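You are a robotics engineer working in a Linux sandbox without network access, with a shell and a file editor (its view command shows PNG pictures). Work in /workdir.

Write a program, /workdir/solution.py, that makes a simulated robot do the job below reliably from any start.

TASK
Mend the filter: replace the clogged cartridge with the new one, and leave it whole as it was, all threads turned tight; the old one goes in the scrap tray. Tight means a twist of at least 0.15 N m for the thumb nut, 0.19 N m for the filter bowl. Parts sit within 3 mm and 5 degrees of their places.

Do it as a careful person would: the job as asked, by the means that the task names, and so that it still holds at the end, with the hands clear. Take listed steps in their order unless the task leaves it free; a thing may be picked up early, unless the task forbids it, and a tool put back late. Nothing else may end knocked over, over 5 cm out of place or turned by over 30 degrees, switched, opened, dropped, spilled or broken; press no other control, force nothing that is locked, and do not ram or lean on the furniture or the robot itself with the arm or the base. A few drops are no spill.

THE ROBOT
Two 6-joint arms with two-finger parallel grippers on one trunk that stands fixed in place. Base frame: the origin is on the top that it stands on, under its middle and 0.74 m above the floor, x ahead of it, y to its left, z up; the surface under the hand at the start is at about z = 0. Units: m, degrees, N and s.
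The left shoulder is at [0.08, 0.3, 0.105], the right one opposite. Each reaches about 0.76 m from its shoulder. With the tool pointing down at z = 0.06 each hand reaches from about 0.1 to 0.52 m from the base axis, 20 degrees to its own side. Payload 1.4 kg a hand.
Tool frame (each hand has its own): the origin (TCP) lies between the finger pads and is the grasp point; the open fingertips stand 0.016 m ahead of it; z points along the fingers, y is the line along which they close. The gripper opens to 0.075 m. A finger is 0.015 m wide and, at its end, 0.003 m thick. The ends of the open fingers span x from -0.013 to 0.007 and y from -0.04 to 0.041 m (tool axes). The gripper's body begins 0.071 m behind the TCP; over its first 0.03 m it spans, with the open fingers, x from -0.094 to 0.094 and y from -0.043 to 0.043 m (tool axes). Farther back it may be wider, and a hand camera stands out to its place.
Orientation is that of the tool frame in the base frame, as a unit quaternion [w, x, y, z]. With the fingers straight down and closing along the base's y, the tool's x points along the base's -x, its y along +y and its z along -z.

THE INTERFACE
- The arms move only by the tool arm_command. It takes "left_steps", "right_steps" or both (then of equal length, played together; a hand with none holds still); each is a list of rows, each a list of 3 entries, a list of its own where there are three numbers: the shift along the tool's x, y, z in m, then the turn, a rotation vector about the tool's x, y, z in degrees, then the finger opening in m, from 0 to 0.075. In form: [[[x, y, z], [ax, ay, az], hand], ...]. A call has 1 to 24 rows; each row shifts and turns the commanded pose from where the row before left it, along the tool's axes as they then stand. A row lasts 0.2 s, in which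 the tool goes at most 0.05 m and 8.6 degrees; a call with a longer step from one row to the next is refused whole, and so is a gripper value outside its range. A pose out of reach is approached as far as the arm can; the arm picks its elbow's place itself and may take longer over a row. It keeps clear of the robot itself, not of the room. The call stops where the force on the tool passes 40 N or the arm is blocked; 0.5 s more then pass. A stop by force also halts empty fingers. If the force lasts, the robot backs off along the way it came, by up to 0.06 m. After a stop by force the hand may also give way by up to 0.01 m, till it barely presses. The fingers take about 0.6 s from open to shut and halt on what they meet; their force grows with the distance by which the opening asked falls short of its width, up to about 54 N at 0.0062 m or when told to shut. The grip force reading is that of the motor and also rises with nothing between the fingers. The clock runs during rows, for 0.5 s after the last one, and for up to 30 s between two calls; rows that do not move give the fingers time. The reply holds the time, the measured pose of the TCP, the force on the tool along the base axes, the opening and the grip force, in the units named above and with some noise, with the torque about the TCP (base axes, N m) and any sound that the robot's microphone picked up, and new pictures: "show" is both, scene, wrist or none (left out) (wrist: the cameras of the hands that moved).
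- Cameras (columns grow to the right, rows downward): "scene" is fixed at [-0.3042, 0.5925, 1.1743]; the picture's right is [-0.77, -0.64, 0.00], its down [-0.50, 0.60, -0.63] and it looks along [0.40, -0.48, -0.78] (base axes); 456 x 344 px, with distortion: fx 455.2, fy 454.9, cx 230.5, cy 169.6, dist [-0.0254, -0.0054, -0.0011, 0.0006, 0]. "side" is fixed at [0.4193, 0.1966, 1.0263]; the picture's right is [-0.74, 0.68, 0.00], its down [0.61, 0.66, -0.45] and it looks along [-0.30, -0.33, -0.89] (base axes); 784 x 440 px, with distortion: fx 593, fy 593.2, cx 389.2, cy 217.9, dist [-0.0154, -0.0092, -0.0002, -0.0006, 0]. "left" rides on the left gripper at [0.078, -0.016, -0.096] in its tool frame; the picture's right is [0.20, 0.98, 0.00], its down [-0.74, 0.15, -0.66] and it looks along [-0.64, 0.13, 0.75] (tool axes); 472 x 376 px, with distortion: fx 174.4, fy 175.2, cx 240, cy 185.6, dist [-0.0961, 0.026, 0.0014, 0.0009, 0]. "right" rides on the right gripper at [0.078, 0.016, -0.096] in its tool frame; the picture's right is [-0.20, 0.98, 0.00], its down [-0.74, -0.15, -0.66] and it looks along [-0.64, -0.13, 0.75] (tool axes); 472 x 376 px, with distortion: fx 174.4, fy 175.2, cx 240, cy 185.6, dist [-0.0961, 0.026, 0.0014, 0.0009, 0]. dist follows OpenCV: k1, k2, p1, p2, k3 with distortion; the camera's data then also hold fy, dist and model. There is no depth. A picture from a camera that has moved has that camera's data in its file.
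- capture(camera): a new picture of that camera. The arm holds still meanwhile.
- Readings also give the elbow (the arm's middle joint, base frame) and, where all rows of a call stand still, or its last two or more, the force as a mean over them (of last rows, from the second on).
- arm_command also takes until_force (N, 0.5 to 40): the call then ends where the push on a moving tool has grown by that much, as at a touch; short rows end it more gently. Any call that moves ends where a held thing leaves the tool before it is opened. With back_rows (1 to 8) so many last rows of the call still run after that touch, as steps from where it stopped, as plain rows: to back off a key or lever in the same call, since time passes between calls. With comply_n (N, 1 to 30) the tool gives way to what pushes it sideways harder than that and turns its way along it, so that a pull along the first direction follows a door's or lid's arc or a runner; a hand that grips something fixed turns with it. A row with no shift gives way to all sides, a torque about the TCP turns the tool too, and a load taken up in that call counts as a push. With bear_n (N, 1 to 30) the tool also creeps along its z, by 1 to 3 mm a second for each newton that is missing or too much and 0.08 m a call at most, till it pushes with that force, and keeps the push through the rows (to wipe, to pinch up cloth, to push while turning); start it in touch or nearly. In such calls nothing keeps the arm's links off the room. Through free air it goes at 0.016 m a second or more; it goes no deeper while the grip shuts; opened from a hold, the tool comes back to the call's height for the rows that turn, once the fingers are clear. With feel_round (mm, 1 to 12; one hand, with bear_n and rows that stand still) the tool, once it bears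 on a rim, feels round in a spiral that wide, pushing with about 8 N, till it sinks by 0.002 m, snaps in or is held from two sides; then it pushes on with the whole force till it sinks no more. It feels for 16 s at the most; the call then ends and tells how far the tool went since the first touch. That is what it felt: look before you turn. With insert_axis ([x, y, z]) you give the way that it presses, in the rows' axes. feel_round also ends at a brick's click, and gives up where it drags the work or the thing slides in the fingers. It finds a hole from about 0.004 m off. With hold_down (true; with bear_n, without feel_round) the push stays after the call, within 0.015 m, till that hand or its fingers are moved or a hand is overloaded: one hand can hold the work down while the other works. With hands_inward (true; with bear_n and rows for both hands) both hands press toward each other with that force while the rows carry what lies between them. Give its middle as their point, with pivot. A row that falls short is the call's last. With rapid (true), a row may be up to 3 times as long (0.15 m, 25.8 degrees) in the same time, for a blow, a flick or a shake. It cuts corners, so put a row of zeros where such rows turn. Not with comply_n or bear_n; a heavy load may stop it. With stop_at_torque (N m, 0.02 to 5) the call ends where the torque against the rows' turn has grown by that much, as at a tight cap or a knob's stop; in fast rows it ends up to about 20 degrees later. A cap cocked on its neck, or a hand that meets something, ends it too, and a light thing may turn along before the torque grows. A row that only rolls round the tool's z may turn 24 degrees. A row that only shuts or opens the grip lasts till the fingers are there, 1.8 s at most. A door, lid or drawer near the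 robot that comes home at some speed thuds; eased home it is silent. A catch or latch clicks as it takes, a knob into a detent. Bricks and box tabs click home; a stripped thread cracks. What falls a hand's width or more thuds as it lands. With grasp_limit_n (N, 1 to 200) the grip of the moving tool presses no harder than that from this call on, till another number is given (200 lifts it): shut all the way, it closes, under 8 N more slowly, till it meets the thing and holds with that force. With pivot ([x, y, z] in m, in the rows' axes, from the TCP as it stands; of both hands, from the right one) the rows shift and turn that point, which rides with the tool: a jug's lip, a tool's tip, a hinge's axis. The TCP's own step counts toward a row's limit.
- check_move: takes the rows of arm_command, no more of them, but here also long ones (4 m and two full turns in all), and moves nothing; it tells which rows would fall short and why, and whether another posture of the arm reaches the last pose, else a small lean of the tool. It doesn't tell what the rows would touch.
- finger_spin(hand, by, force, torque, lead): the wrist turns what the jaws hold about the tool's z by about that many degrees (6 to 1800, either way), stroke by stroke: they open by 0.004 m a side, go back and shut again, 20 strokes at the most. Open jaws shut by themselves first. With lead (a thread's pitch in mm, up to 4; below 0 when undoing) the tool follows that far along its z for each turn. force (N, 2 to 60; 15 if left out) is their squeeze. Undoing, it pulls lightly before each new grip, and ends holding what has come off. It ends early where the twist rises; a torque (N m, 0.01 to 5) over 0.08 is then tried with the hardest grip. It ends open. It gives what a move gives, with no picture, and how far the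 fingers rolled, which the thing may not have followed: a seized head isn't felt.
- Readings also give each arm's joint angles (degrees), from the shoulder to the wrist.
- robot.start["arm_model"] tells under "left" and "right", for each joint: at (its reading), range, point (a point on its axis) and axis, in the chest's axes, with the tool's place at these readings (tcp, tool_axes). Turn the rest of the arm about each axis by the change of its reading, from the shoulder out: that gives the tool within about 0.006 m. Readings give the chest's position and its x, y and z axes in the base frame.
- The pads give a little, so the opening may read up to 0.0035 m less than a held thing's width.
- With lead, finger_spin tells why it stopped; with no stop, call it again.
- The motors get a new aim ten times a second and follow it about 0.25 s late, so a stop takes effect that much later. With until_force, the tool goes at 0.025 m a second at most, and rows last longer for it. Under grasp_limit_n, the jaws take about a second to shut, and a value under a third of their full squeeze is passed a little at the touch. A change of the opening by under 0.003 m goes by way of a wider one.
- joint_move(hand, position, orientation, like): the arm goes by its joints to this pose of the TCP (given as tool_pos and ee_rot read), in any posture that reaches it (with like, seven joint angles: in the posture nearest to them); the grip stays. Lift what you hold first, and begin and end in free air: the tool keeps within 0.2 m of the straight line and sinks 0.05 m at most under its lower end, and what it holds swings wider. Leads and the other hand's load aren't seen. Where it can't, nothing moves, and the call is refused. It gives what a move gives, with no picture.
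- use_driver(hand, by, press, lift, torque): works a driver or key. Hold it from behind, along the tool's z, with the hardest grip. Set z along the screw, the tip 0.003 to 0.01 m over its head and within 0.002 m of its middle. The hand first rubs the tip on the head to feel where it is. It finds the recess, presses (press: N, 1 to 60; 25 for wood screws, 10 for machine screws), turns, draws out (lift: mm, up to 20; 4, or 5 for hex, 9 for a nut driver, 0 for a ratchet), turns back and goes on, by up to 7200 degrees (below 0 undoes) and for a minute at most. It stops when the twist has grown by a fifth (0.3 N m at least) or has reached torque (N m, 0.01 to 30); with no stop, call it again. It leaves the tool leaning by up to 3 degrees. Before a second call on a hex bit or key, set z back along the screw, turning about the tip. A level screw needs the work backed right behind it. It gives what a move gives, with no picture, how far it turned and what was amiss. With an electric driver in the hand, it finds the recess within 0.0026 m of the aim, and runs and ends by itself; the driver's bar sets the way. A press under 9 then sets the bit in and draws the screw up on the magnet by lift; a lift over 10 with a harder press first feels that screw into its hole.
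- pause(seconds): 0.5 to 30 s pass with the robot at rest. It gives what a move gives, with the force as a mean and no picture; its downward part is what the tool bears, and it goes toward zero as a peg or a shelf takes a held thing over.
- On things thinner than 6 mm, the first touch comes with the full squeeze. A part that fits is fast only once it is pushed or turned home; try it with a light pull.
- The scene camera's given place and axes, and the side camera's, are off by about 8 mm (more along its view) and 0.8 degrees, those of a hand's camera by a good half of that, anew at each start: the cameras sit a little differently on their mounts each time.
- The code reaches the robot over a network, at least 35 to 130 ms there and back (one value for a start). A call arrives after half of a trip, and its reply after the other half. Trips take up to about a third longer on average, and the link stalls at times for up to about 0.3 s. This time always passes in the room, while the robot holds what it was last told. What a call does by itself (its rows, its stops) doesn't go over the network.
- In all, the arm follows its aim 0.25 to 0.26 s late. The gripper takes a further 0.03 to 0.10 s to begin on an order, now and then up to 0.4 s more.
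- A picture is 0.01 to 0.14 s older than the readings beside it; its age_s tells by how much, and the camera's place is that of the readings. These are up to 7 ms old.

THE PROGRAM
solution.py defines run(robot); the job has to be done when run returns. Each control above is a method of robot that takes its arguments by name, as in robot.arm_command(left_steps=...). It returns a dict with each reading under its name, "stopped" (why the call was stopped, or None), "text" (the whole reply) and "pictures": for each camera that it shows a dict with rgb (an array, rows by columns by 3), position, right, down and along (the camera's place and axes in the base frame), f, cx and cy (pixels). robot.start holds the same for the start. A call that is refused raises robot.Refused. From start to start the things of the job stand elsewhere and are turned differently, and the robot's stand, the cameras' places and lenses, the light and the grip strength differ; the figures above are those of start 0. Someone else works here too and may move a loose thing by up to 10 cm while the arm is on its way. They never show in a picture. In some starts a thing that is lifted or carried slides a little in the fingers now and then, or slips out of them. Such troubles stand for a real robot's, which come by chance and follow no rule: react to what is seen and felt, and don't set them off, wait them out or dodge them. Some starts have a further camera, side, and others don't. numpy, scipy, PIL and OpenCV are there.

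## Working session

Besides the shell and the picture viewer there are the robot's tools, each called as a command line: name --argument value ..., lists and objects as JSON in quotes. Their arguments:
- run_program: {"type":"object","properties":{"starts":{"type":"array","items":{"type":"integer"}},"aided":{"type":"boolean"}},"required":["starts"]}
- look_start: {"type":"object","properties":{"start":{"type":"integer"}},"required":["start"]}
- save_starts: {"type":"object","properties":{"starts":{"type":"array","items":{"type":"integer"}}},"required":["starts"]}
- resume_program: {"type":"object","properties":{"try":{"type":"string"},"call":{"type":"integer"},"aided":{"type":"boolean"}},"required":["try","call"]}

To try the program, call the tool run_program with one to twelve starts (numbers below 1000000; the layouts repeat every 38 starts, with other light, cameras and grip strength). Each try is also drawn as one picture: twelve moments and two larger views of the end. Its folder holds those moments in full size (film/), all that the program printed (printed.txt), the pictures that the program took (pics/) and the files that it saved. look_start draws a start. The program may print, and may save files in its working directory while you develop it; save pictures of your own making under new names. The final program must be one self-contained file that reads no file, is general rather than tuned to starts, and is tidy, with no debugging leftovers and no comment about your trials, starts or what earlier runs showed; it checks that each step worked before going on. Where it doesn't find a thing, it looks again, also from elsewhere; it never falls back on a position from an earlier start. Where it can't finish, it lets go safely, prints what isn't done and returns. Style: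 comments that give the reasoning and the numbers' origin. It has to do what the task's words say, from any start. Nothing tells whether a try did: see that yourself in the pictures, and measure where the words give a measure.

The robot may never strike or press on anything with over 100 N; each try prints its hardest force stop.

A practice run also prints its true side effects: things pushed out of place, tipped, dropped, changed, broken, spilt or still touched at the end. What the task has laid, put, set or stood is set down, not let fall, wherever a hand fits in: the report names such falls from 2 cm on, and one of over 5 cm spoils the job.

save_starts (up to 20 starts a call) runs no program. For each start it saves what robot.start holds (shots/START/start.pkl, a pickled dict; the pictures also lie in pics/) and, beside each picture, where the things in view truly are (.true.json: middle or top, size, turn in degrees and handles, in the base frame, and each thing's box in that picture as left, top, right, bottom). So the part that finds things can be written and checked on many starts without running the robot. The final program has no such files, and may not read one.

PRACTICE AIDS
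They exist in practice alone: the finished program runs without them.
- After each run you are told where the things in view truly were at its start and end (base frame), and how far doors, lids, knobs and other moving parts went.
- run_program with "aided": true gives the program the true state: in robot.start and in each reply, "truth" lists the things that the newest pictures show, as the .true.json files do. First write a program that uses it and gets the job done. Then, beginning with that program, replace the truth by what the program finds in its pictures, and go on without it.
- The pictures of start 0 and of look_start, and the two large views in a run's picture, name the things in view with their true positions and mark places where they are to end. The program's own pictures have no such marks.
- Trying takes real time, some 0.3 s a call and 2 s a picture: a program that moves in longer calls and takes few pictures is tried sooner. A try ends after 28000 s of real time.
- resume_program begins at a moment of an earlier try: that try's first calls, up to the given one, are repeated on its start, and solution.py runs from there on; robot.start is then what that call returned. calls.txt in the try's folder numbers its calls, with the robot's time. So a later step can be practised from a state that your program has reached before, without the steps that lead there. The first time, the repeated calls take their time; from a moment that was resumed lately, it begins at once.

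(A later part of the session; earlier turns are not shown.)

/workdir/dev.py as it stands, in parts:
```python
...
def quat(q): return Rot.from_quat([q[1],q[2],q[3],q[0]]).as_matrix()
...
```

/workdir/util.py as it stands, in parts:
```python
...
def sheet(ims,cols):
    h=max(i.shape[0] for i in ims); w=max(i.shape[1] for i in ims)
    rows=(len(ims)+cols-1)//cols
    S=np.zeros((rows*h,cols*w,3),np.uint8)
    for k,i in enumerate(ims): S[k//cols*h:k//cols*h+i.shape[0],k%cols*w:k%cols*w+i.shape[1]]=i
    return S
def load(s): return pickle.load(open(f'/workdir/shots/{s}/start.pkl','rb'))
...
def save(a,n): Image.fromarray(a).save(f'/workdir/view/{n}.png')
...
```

View /workdir/view/w.png

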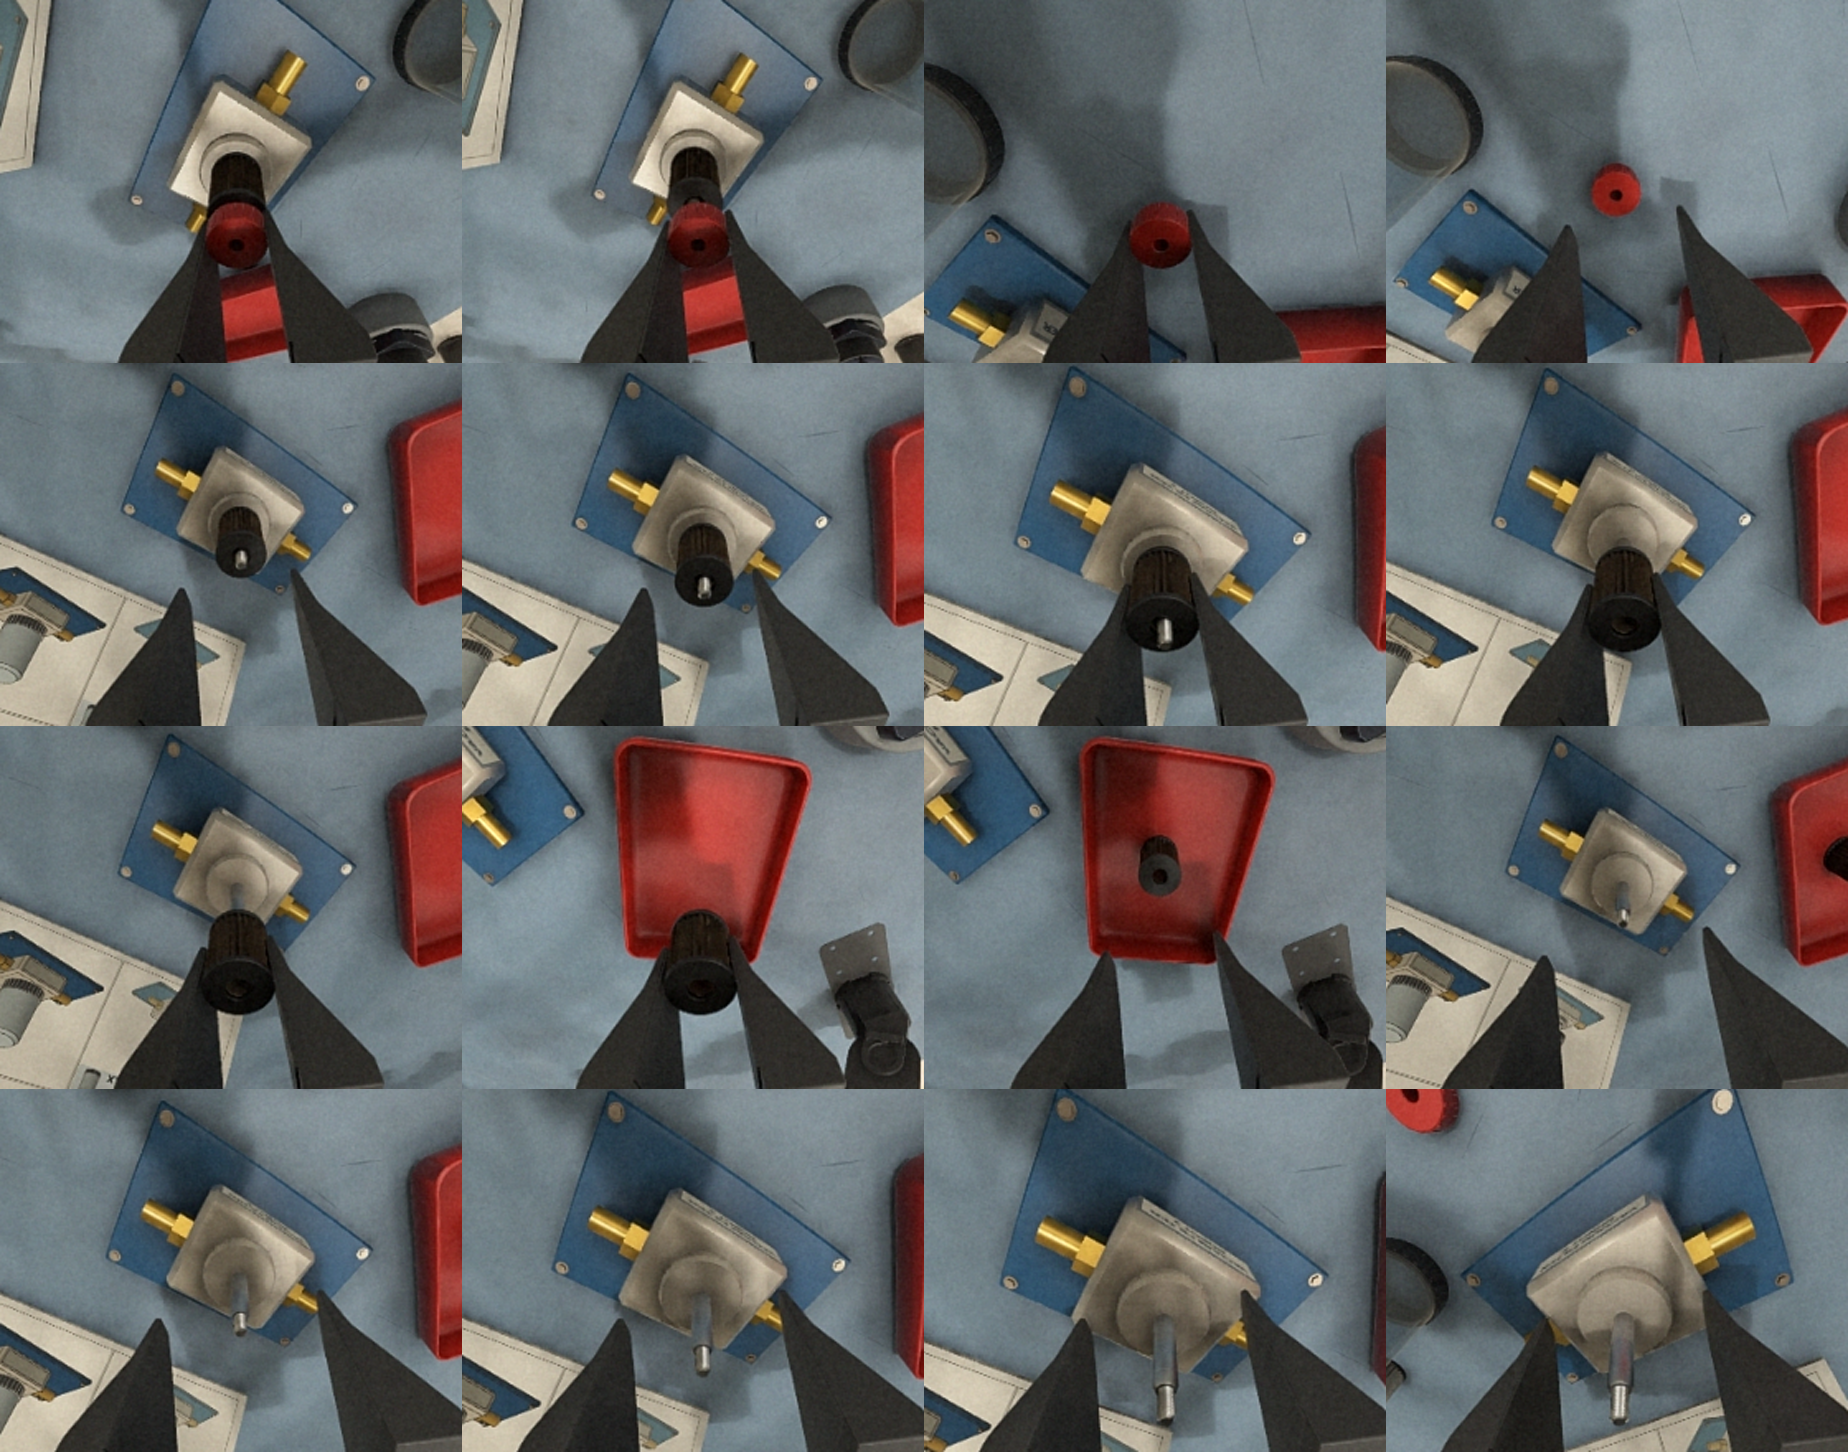

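```bash
cd /workdir; python3 - <<'E'
from util import *
L=pickle.load(open('runs/008_start0/log.pkl','rb'))
P=[l[3]['pictures']['right']['rgb'] for l in L if l[3].get('pictures')]
a=P[-2][35:245,130:330]
b=P[-1][35:245,130:330]
z=lambda x:cv2.resize(x,None,fx=4,fy=4,interpolation=cv2.INTER_NEAREST)
g=lambda x:np.dstack([np.clip(x,0,255).astype(np.uint8)]*3)
f=a.astype(float)
save(sheet([z(a),z(g(128+2*(f[...,0]-f[...,2]))),z(b),z(g(a[...,0]))],2),'w')
E
```

```text
(no output)
```

View /workdir/view/w.png

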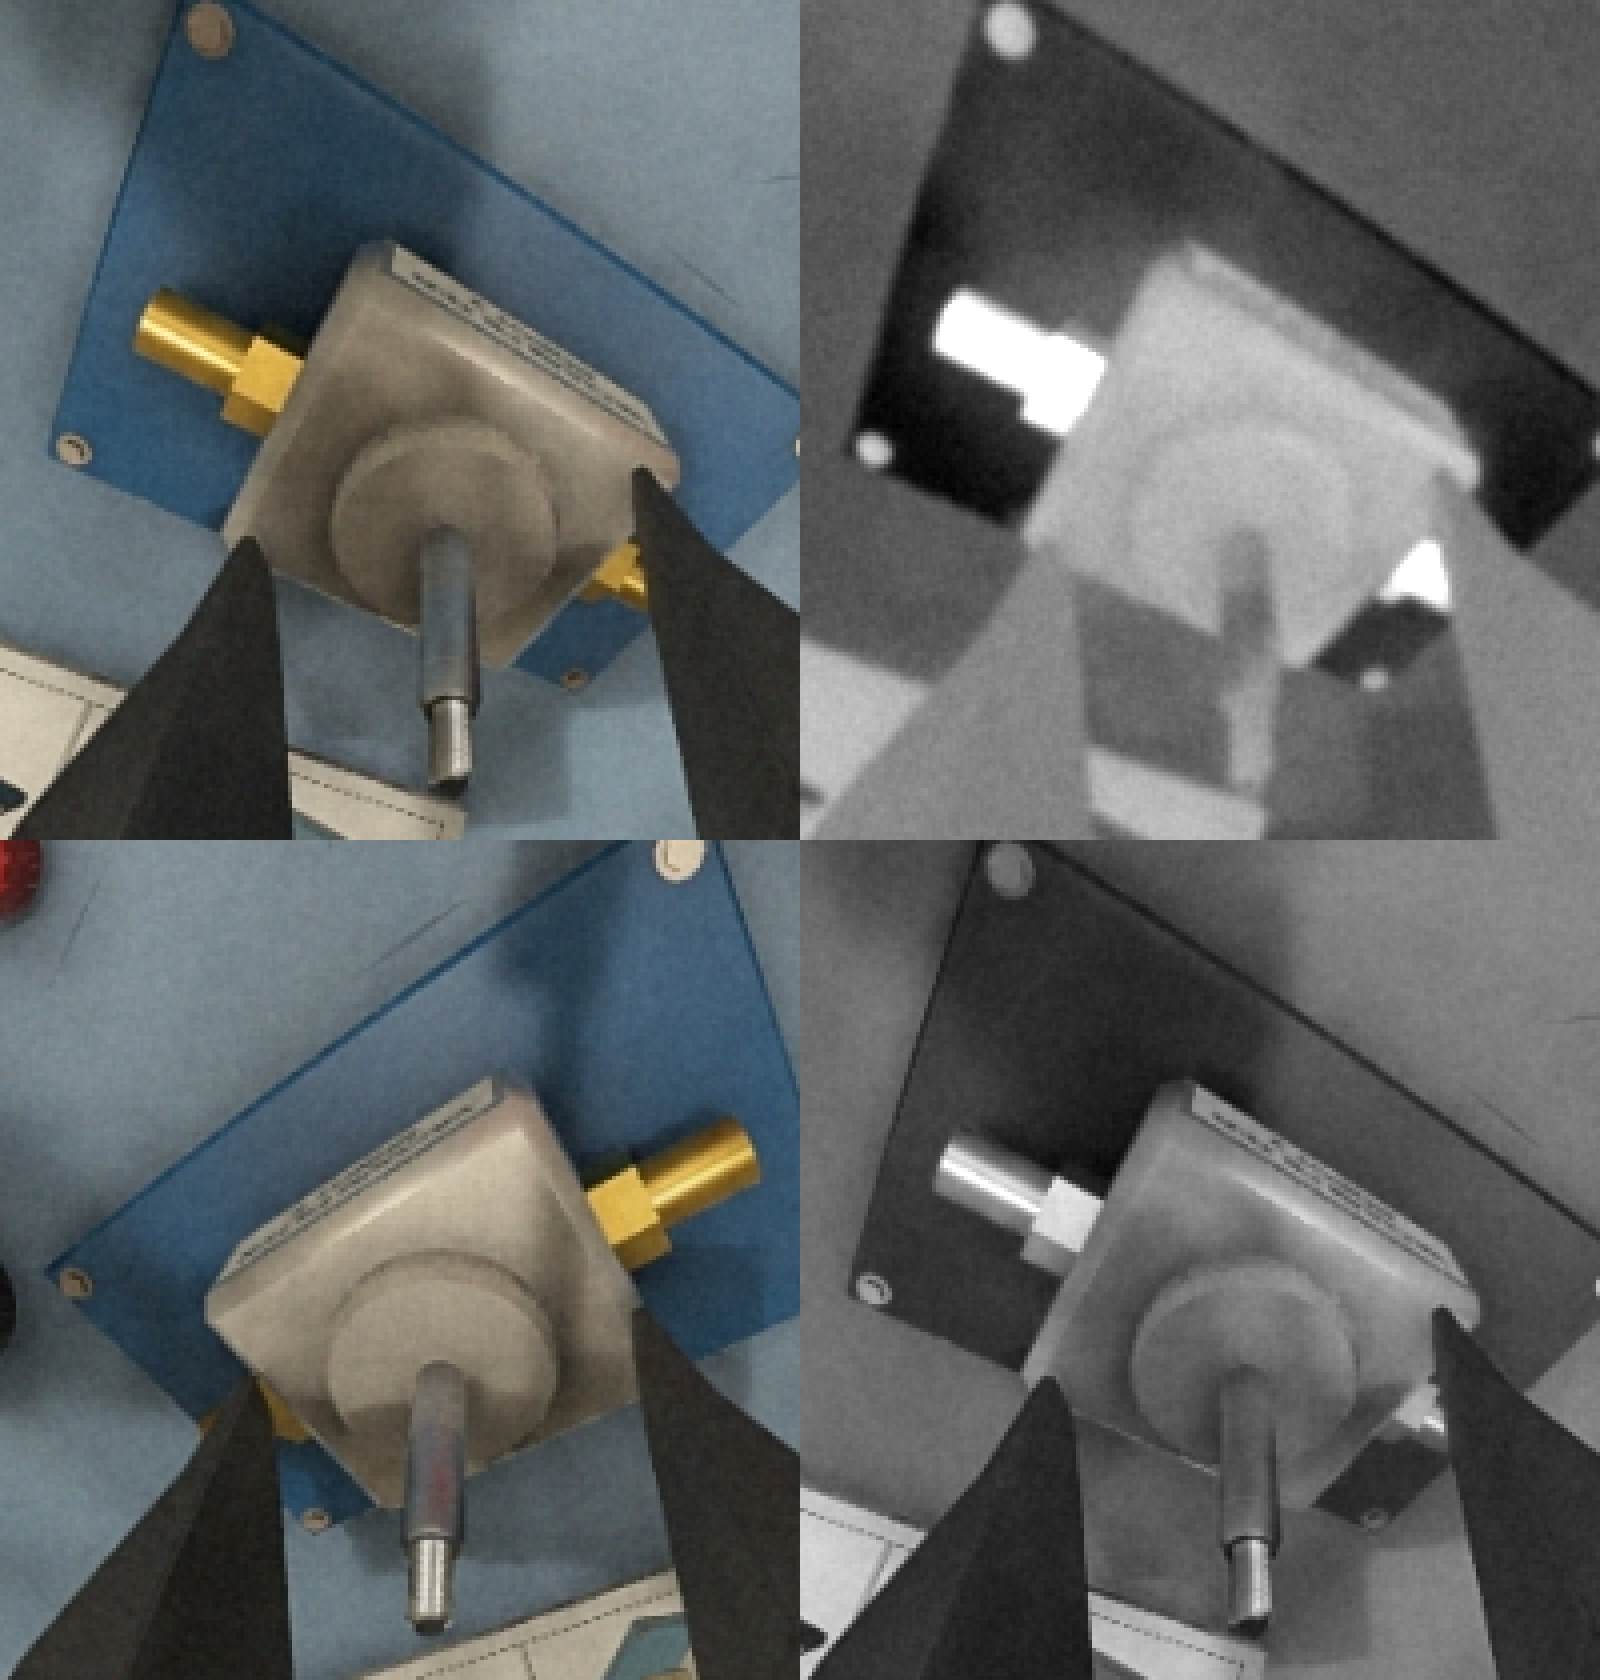

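```bash
cd /workdir; python3 - <<'E'
from util import *
from dev import quat
D=[load(s) for s in range(38)]
out=[]
for h in ('left','right'):
    A=np.array([d['pictures'][h]['rgb'] for d in D]).astype(float)
    out.append(cv2.resize(np.clip(A.mean(0)*1.5,0,255).astype(np.uint8)[130:,60:420],None,fx=2.5,fy=2.5,interpolation=cv2.INTER_CUBIC))
    for d in D[:3]:
        c=d['pictures'][h];R=quat(d[h+'_ee_rot'])
        print(h,np.round(R.T@(c['position']-d[h+'_tool_pos']),4),np.round(np.array([c['right'],c['down'],c['along']])@R,3).ravel())
for h in ('left','right'):
    out.append(cv2.resize(np.clip(D[7]['pictures'][h]['rgb']*2.0,0,255).astype(np.uint8)[130:,60:420],None,fx=2.5,fy=2.5,interpolation=cv2.INTER_CUBIC))
save(sheet(out,2),'w')
E
```

```text
left [ 0.0783 -0.0153 -0.0959] [ 0.204  0.979 -0.001 -0.739  0.153 -0.656 -0.642  0.135  0.755]
left [ 0.0789 -0.0157 -0.096 ] [ 0.203  0.979  0.    -0.739  0.153 -0.656 -0.643  0.133  0.754]
left [ 0.079  -0.0166 -0.0961] [ 0.205  0.979 -0.002 -0.737  0.153 -0.658 -0.644  0.136  0.753]
right [ 0.0786  0.0167 -0.0965] [-0.203  0.979 -0.    -0.739 -0.153 -0.656 -0.642 -0.133  0.755]
right [ 0.0783  0.0162 -0.0967] [-0.203  0.979 -0.    -0.739 -0.154 -0.656 -0.642 -0.133  0.755]
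right [ 0.0782  0.0157 -0.0965] [-0.2    0.98  -0.    -0.739 -0.151 -0.657 -0.643 -0.131  0.754]
```

View /workdir/view/w.png

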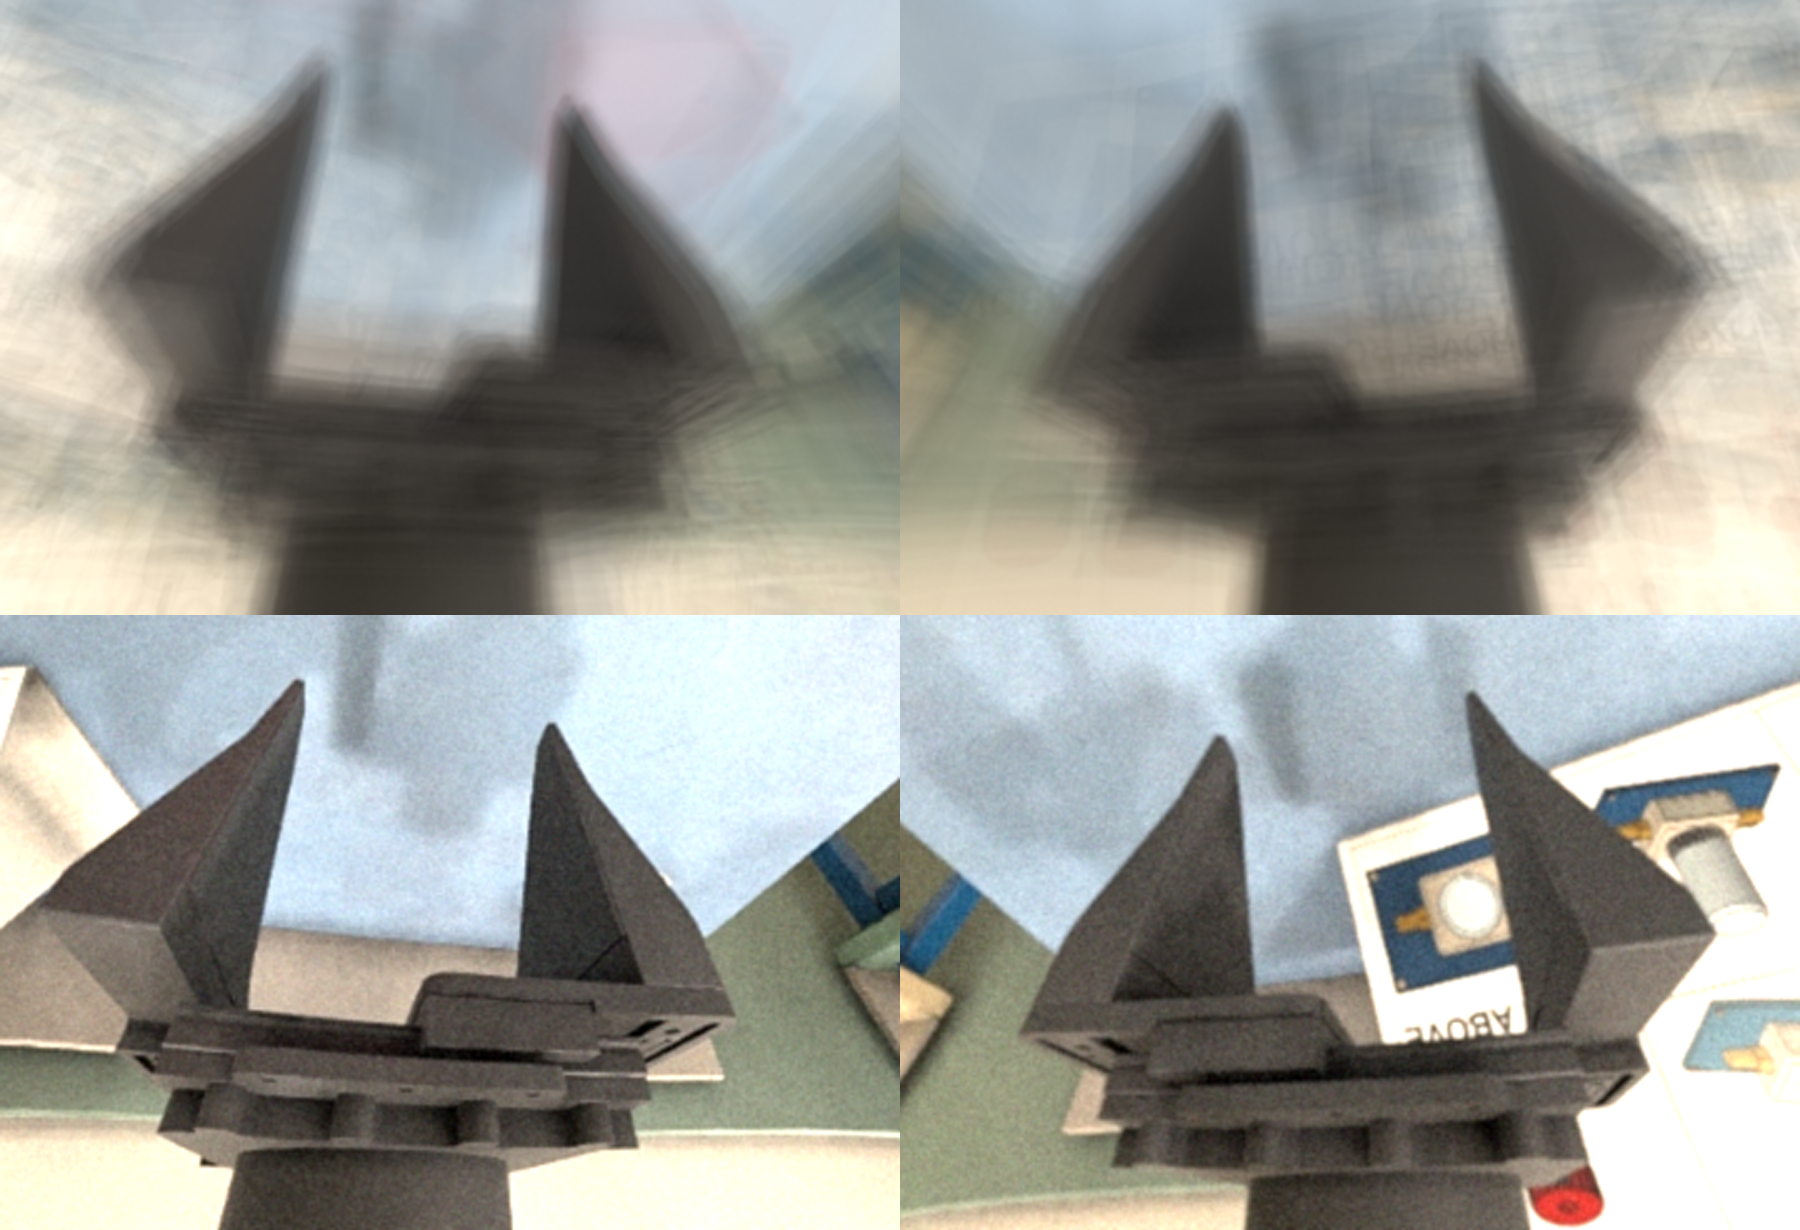

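```bash
cd /workdir; cat > vis0.py <<'E'
import numpy as np, cv2
from scipy.spatial.transform import Rotation as Rot
def pose(R=np.eye(3),p=(0,0,0)):
    T=np.eye(4);T[:3,:3]=R;T[:3,3]=p;return T
def twist(x): return pose(Rot.from_rotvec(x[3:6]).as_matrix(),x[:3])
def apply(T,P): return P@T[:3,:3].T+T[:3,3]
inv=np.linalg.inv
class View:
    def __init__(s,c):
        s.c=c;s.rgb=c['rgb'];f=s.rgb.astype(np.float32)
        s.T=pose(Rot.from_matrix(np.array([c['right'],c['down'],c['along']]).T).as_matrix(),c['position'])
        r,g,b=f[...,0],f[...,1],f[...,2]
        s.ch={'red':r,'warm':r-b,'rg':r-g,'gray':f.mean(2)}
    def px(s,P):
        c=s.c;z=np.maximum(P[...,2],1e-4);x=P[...,0]/z;y=P[...,1]/z
        k1,k2,p1,p2,k3=c['dist'];r2=x*x+y*y;k=1+r2*(k1+r2*(k2+r2*k3))
        return np.stack([c['f']*(x*k+2*p1*x*y+p2*(r2+2*x*x))+c['cx'],c['fy']*(y*k+p1*(r2+2*y*y)+2*p2*x*y)+c['cy']],-1)
    def ray(s,uv):
        c=s.c;K=np.array([[c['f'],0,c['cx']],[0,c['fy'],c['cy']],[0,0,1]])
        n=cv2.undistortPointsIter(np.array(uv,float).reshape(-1,1,2),K,np.array(c['dist']),None,None,(3,30,1e-9)).reshape(-1,2)
        return np.c_[n,np.ones(len(n))]
    def edges(s,ch,uv,n,reach):
        t=np.arange(-reach-1.5,reach+1.51,0.5);tan=n[:,::-1]*[1,-1]
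        G=(uv[:,None,None]+t[None,:,None,None]*n[:,None,None]+np.array([-1,0,1])[None,None,:,None]*tan[:,None,None]).astype(np.float32).reshape(len(uv),-1,2)
        p=cv2.remap(ch,G[...,0],G[...,1],cv2.INTER_CUBIC,borderMode=cv2.BORDER_REPLICATE).reshape(len(uv),-1,3).mean(2)
        d=(p[:,:-4]+p[:,1:-3]*1.5-p[:,3:-1]*1.5-p[:,4:])/2.5;t=t[2:-2]
        peak=(d[:,1:-1]>=d[:,:-2])&(d[:,1:-1]>=d[:,2:])
        k=np.argmax(d[:,1:-1]*peak*np.exp(-.5*(t[1:-1]/reach)**2),1)+1;i=np.arange(len(uv))
        a,b,c=d[i,k-1],d[i,k],d[i,k+1]
        return t[k]+.25*(a-c)/np.minimum(a-2*b+c,-1e-6),b*peak[i,k-1]
def ring(r,z,n=48):
    a=np.arange(n)*2*np.pi/n;return np.c_[r*np.cos(a),r*np.sin(a),np.full(n,z)]
def cyl(r,z0,z1,n=48): return np.r_[ring(r,z0,n),ring(r,z1,n)]
def box(a,b,z0,z1): return np.array([[i*a,j*b,z] for i in(-1,1) for j in(-1,1) for z in(z0,z1)])
def hull(P):
    return cv2.convexHull((P[:,:2]/np.maximum(P[:,2:],1e-3)).astype(np.float32),returnPoints=False,clockwise=False)[:,0]
def rim(v,P,step=2.0):
    h=hull(P);i,j=h,np.roll(h,-1);uv=v.px(P)
    L=np.minimum(np.linalg.norm(uv[j]-uv[i],axis=1),600);c=np.r_[0,np.cumsum(L)]
    s=np.arange(step/2,c[-1],step);k=np.searchsorted(c,s)-1
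    return i[k],j[k],((s-c[k])/L[k])[:,None]
def paint(v,mask,P,grow=2):
    i,j,t=rim(v,P,3.);uv=v.px(P[i]*(1-t)+P[j]*t)
    if len(uv)<3: return
    q=np.int32(np.clip(uv,-2000,2000)*16)
    cv2.fillPoly(mask,[q],1,shift=4);cv2.polylines(mask,[q],True,1,2*grow,shift=4)
def measure(v,pieces,T,reach,mask):
    mask=mask.copy();out=[]
    for m,(P,ch,sign) in enumerate(pieces):
        C=apply(T,P)
        if ch:
            i,j,t=rim(v,C);Q=C[i]*(1-t)+C[j]*t;uv=v.px(Q)
            tan=v.px(Q+(C[j]-C[i])*.01)-uv;n=tan[:,::-1]*[1,-1];n/=np.linalg.norm(n,axis=1,keepdims=True)+1e-12
            ok=(uv[:,0]>3)&(uv[:,1]>3)&(uv[:,0]<mask.shape[1]-4)&(uv[:,1]<mask.shape[0]-4)
            ok[ok]=mask[np.int32(uv[ok,1]+.5),np.int32(uv[ok,0]+.5)]==0
            if ok.any():
                d,g=v.edges(v.ch[ch]*sign,uv[ok],n[ok],reach)
                out.append(dict(m=m,i=i[ok],j=j[ok],t=t[ok],uv=uv[ok]+n[ok]*d[:,None],n=n[ok],g=g))
        paint(v,mask,C)
    return out
def resid(v,pieces,T,M):
    return np.concatenate([((v.px(apply(T,pieces[o['m']][0][o['i']]*(1-o['t'])+pieces[o['m']][0][o['j']]*o['t']))-o['uv'])*o['n']).sum(1) for o in M])
def fit(v,pieces,place,sig,mask,reaches=(8,5,3,2,2)):
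    x=np.zeros(len(sig))
    for reach in reaches:
        M=measure(v,pieces,place(x),reach,mask);g=np.concatenate([o['g'] for o in M]);w0=np.clip((g-3)/10,0,1)
        for it in range(4):
            r=resid(v,pieces,place(x),M)
            J=np.array([(resid(v,pieces,place(x+e*1e-5),M)-r)/1e-5 for e in np.eye(len(x))]).T
            w=w0/(1+(r/(reach*(.5 if it==0 else .25)))**2)
            H=J.T@(J*w[:,None])+np.diag(1/sig**2)
            x=x-np.linalg.solve(H,J.T@(w*r)+x/sig**2)
    return x,M,r,w0,H
E
cat > dims.py <<'E'
from util import *; from vis0 import *
import glob
np.set_printoptions(suppress=True,linewidth=200,precision=2)
D0=dict(pl=85,pw=55,pt=6,su=78,sv=48,sr=4.5,sz=7,bu=35,bv=30,br=4,bz=42,tz=24,tr=5.5,tu=64,hr=9,hu=45,cr=15,nr=13.5,kr=27.5,kz=54)
def model(D,state):
    d={k:x/1000 for k,x in D.items()};P=[]
    if state=='bowl': P+=[(cyl(.026,.05,.126),None,0),(cyl(d['kr'],.042,d['kz']),'gray',-1)]
    if state=='nut': P+=[(cyl(d['nr'],.096,.110),'rg',1)]
    if state in('nut','cart'): P+=[(cyl(.003,.09,.108),None,0),(cyl(d['cr'],.052,.096),'gray',-1)]
    if state=='bare': P+=[(cyl(.0045,.05,.108),None,0)]
    if state=='busy': P+=[(cyl(.018,.05,.125),None,0)]
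    a=np.radians([0,22.5,45,67.5,90]);S=np.array([[np.cos(e)*np.cos(f),np.cos(e)*np.sin(f),np.sin(e)] for e in a for f in a])*d['br']
    B=np.concatenate([(S+[d['bu']-d['br'],d['bv']-d['br'],(d['bz']-d['pt'])/2-d['br']])*[i,j,k] for i in(-1,1) for j in(-1,1) for k in(-1,1)])+[0,0,(d['bz']+d['pt'])/2]
    fit_=lambda s:[(cyl(d['hr'],s*d['bu'],s*d['hu'],6)[:,[2,0,1]]+[0,0,d['tz']],'warm',1),(cyl(d['tr'],s*d['hu'],s*d['tu'],24)[:,[2,0,1]]+[0,0,d['tz']],'warm',1)]
    P+=[(B,'warm',1)]+fit_(1)+fit_(-1)
    P+=[(cyl(d['sr'],d['pt'],d['sz'],24)+[i*d['su'],j*d['sv'],0],'warm',1) for i in(-1,1) for j in(-1,1)]
    P+=[(box(d['pl'],d['pw'],0,d['pt']),'red',-1)]
    return P
def fmask(v,held=0):
    g=cv2.GaussianBlur(v.rgb.astype(np.float32),(0,0),1)
    m=((g.max(2)<75)&(g[...,2]-g[...,0]<8)).astype(np.uint8);m[:150]=0
    m=cv2.morphologyEx(m,cv2.MORPH_OPEN,np.ones((3,3)))
    n,l=cv2.connectedComponents(m);m=(l==l[350,250]).astype(np.uint8)
    return cv2.dilate(m,np.ones((7,7)))
F=pose(Rot.from_euler('z',-90,degrees=True).as_matrix(),(0.27,-0.1,0))
def pics(run): return [l[3] for l in pickle.load(open(f'runs/{run}/log.pkl','rb')) if l[3].get('pictures')]
a=pics('003_start0');b=pics('007_start0');c=pics('008_start0')
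S=[(a[i],'bowl') for i in (1,2,3,4,5,6,7,8,9,12,13,14)]+[(b[8],'nut'),(b[9],'nut')]+[(c[i],'cart') for i in(-15,-14,-13)]+[(c[i],'bare') for i in(-5,-4,-3,-2,-1)]+[(c[-22],'busy'),(c[-23],'busy')]
def draw(v,M,r=None,z=3):
    im=cv2.resize(v.rgb,None,fx=z,fy=z,interpolation=cv2.INTER_CUBIC)
    uv=np.concatenate([o['uv'] for o in M]);n=np.concatenate([o['n'] for o in M])
    for p,q,e in zip(uv,n,r):
        cv2.circle(im,tuple(np.int32((p+q*e+.5)*z-.5)),1,(0,255,0) if abs(e)<.5 else (255,0,255),-1)
    return im
if __name__=='__main__':
    V=[View(r['pictures']['right']) for r,s in S];K=[fmask(v) for v in V]
    T=[inv(v.T)@pose(p=(0.004,0.004,0))@F for v in V]
    D=dict(D0);free=[k for k in D if k not in('pl','bz')]
    for outer in range(6):
        A=np.zeros((len(free),)*2);g=np.zeros(len(free));ims=[];rs=[]
        for k,v in enumerate(V):
            pc=model(D,S[k][1]);T0=T[k]
            x,M,r,w0,H=fit(v,pc,lambda x:T0@twist(x),np.array([.01]*3+[.05]*3),K[k],(8,5,3,2,2) if outer==0 else (3,2) if outer<3 else (2,))
            T[k]=T0@twist(x);r=resid(v,pc,T[k],M);w=w0/(1+(r/(.5 if outer>2 else 1))**2)
            J=np.array([(resid(v,pc,T[k]@twist(e*1e-5),M)-r)/1e-5 for e in np.eye(6)]).T
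            Jd=np.array([(resid(v,model({**D,q:D[q]+.01},S[k][1]),T[k],M)-r)/.01 for q in free]).T
            Jd=Jd-J@np.linalg.solve(J.T@(J*w[:,None]),J.T@(Jd*w[:,None]))
            A+=Jd.T@(Jd*w[:,None]);g+=Jd.T@(w*r);rs.append(np.median(abs(r)))
            if outer==5: ims.append(draw(v,M,r,2)[:440,260:700])
        dx=-np.linalg.solve(A+np.eye(len(free))*1,g)
        for q,e in zip(free,dx): D[q]+=e
        print({k:round(float(x),2) for k,x in D.items()},np.mean(rs))
    print(np.array(rs));save(sheet(ims[::2],4),'w')
    pickle.dump((D,T),open('dims.pkl','wb'))
    for k,v in enumerate(V):
        C=F@inv(T[k]);E=C@inv(v.T);r=S[k][0];tcp=np.array(r['right_tool_pos'])
        print(k,S[k][1],np.array(r['right_joint angles']),'dp',(apply(E,tcp)-tcp)*1000,'rot',np.degrees(Rot.from_matrix(E[:3,:3]).as_rotvec()))
E
time python3 dims.py
```

```text
{'pl': 85.0, 'pw': 54.95, 'pt': 5.1, 'su': 78.09, 'sv': 48.04, 'sr': 3.99, 'sz': 6.69, 'bu': 34.93, 'bv': 29.48, 'br': 2.24, 'bz': 42.0, 'tz': 23.89, 'tr': 5.88, 'tu': 64.04, 'hr': 9.26, 'hu': 46.25, 'cr': 14.72, 'nr': 13.16, 'kr': 27.87, 'kz': 54.0} 0.2619110021404857
{'pl': 85.0, 'pw': 54.96, 'pt': 5.04, 'su': 78.07, 'sv': 48.05, 'sr': 3.92, 'sz': 6.85, 'bu': 34.97, 'bv': 29.33, 'br': 0.8, 'bz': 42.0, 'tz': 24.05, 'tr': 6.08, 'tu': 64.43, 'hr': 9.36, 'hu': 47.48, 'cr': 14.7, 'nr': 13.1, 'kr': 27.92, 'kz': 54.0} 0.19257439666968976
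{'pl': 85.0, 'pw': 54.97, 'pt': 5.28, 'su': 78.06, 'sv': 48.06, 'sr': 3.9, 'sz': 7.15, 'bu': 35.34, 'bv': 29.59, 'br': 0.37, 'bz': 42.0, 'tz': 24.25, 'tr': 6.2, 'tu': 65.26, 'hr': 9.47, 'hu': 47.87, 'cr': 14.72, 'nr': 13.11, 'kr': 27.92, 'kz': 54.0} 0.18949631771624253
{'pl': 85.0, 'pw': 54.95, 'pt': 5.73, 'su': 78.05, 'sv': 48.06, 'sr': 3.9, 'sz': 7.59, 'bu': 35.7, 'bv': 29.98, 'br': 0.36, 'bz': 42.0, 'tz': 24.46, 'tr': 6.22, 'tu': 66.4, 'hr': 9.45, 'hu': 47.96, 'cr': 14.76, 'nr': 13.15, 'kr': 27.81, 'kz': 54.0} 0.1870414124261498
{'pl': 85.0, 'pw': 54.94, 'pt': 6.19, 'su': 78.06, 'sv': 48.08, 'sr': 3.91, 'sz': 7.99, 'bu': 36.2, 'bv': 30.65, 'br': 0.83, 'bz': 42.0, 'tz': 24.69, 'tr': 6.23, 'tu': 67.36, 'hr': 9.43, 'hu': 48.01, 'cr': 14.81, 'nr': 13.2, 'kr': 27.73, 'kz': 54.0} 0.18324826252893156
{'pl': 85.0, 'pw': 54.91, 'pt': 6.66, 'su': 78.08, 'sv': 48.09, 'sr': 3.91, 'sz': 8.36, 'bu': 36.85, 'bv': 31.82, 'br': 2.29, 'bz': 42.0, 'tz': 24.9, 'tr': 6.24, 'tu': 67.77, 'hr': 9.39, 'hu': 48.09, 'cr': 14.84, 'nr': 13.26, 'kr': 27.65, 'kz': 54.0} 0.17927935093695865
[0.15 0.18 0.18 0.15 0.15 0.14 0.19 0.16 0.14 0.22 0.18 0.16 0.16 0.15 0.15 0.14 0.17 0.18 0.21 0.21 0.25 0.23 0.24 0.24]
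0 bowl [43.6  6.9  0.  86.1 78.8 90.  -0.1] dp [-2.98 -5.84  0.54] rot [-0.26  1.06 -1.34]
1 bowl [43.7 13.7  0.  83.8 82.2 90.  -0.3] dp [-1.57 -4.75  0.86] rot [-0.07  0.83 -1.51]
2 bowl [38.4 11.8  0.  86.  82.4 90.  38.2] dp [-1.77 -3.67  1.35] rot [-0.14  1.29 -1.16]
3 bowl [35.3  5.9  0.  93.  81.3 89.9 74.9] dp [-1.73 -2.39  1.34] rot [-0.56  1.1  -1.  ]
4 bowl [43.4 13.5  0.  83.7 82.5 89.9 -0.3] dp [-1.61 -5.12  0.93] rot [-0.22  0.94 -1.53]
5 bowl [ 49.1  11.3   0.   86.7  82.3  89.9 -40.5] dp [-1.69 -5.92 -1.59] rot [-0.12  1.03 -1.7 ]
6 bowl [ 52.    5.9   0.   93.2  81.3  89.9 -77.5] dp [-0.83 -7.08 -2.55] rot [ 0.03  2.   -1.4 ]
7 bowl [43.9 13.9  0.  83.3 82.5 89.9 -0.7] dp [-2.1  -4.68  0.66] rot [-0.35  1.11 -1.31]
8 bowl [43.4 -1.   0.  97.8 83.1 89.9 -0.6] dp [-2.91 -4.6   0.58] rot [ 0.13  0.9  -1.14]
9 bowl [ 43.2  -0.2   0.  117.2  62.8  89.9  -0.7] dp [-0.93 -4.56  3.72] rot [-0.24  2.25 -1.56]
10 bowl [ 43.4 -20.6   0.  122.3  58.4  90.1  -0.4] dp [-3.55 -5.91 -0.4 ] rot [-0.15  1.56 -0.7 ]
11 bowl [43.6 -3.3  0.  90.8 72.2 89.9 -0.2] dp [-3.96 -6.87 -0.91] rot [-0.01  1.43 -0.77]
12 nut [43.3 14.2  0.  83.3 82.2 89.9 -0.9] dp [ 0.54 -4.56  0.94] rot [-0.24  1.54 -1.53]
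13 nut [43.4 14.   0.  91.2 74.8 90.  -0.6] dp [ 0.34 -4.61  1.02] rot [-0.45  1.76 -1.54]Traceback (most recent call last):
  File "/workdir/dims.py", line 56, in <module>
    C=F@inv(T[k]);E=C@inv(v.T);r=S[k][0];tcp=np.array(r['right_tool_pos'])
                                                      ~^^^^^^^^^^^^^^^^^^
KeyError: 'right_tool_pos'

real	0m12.538s
user	0m12.198s
sys	0m0.317s
```

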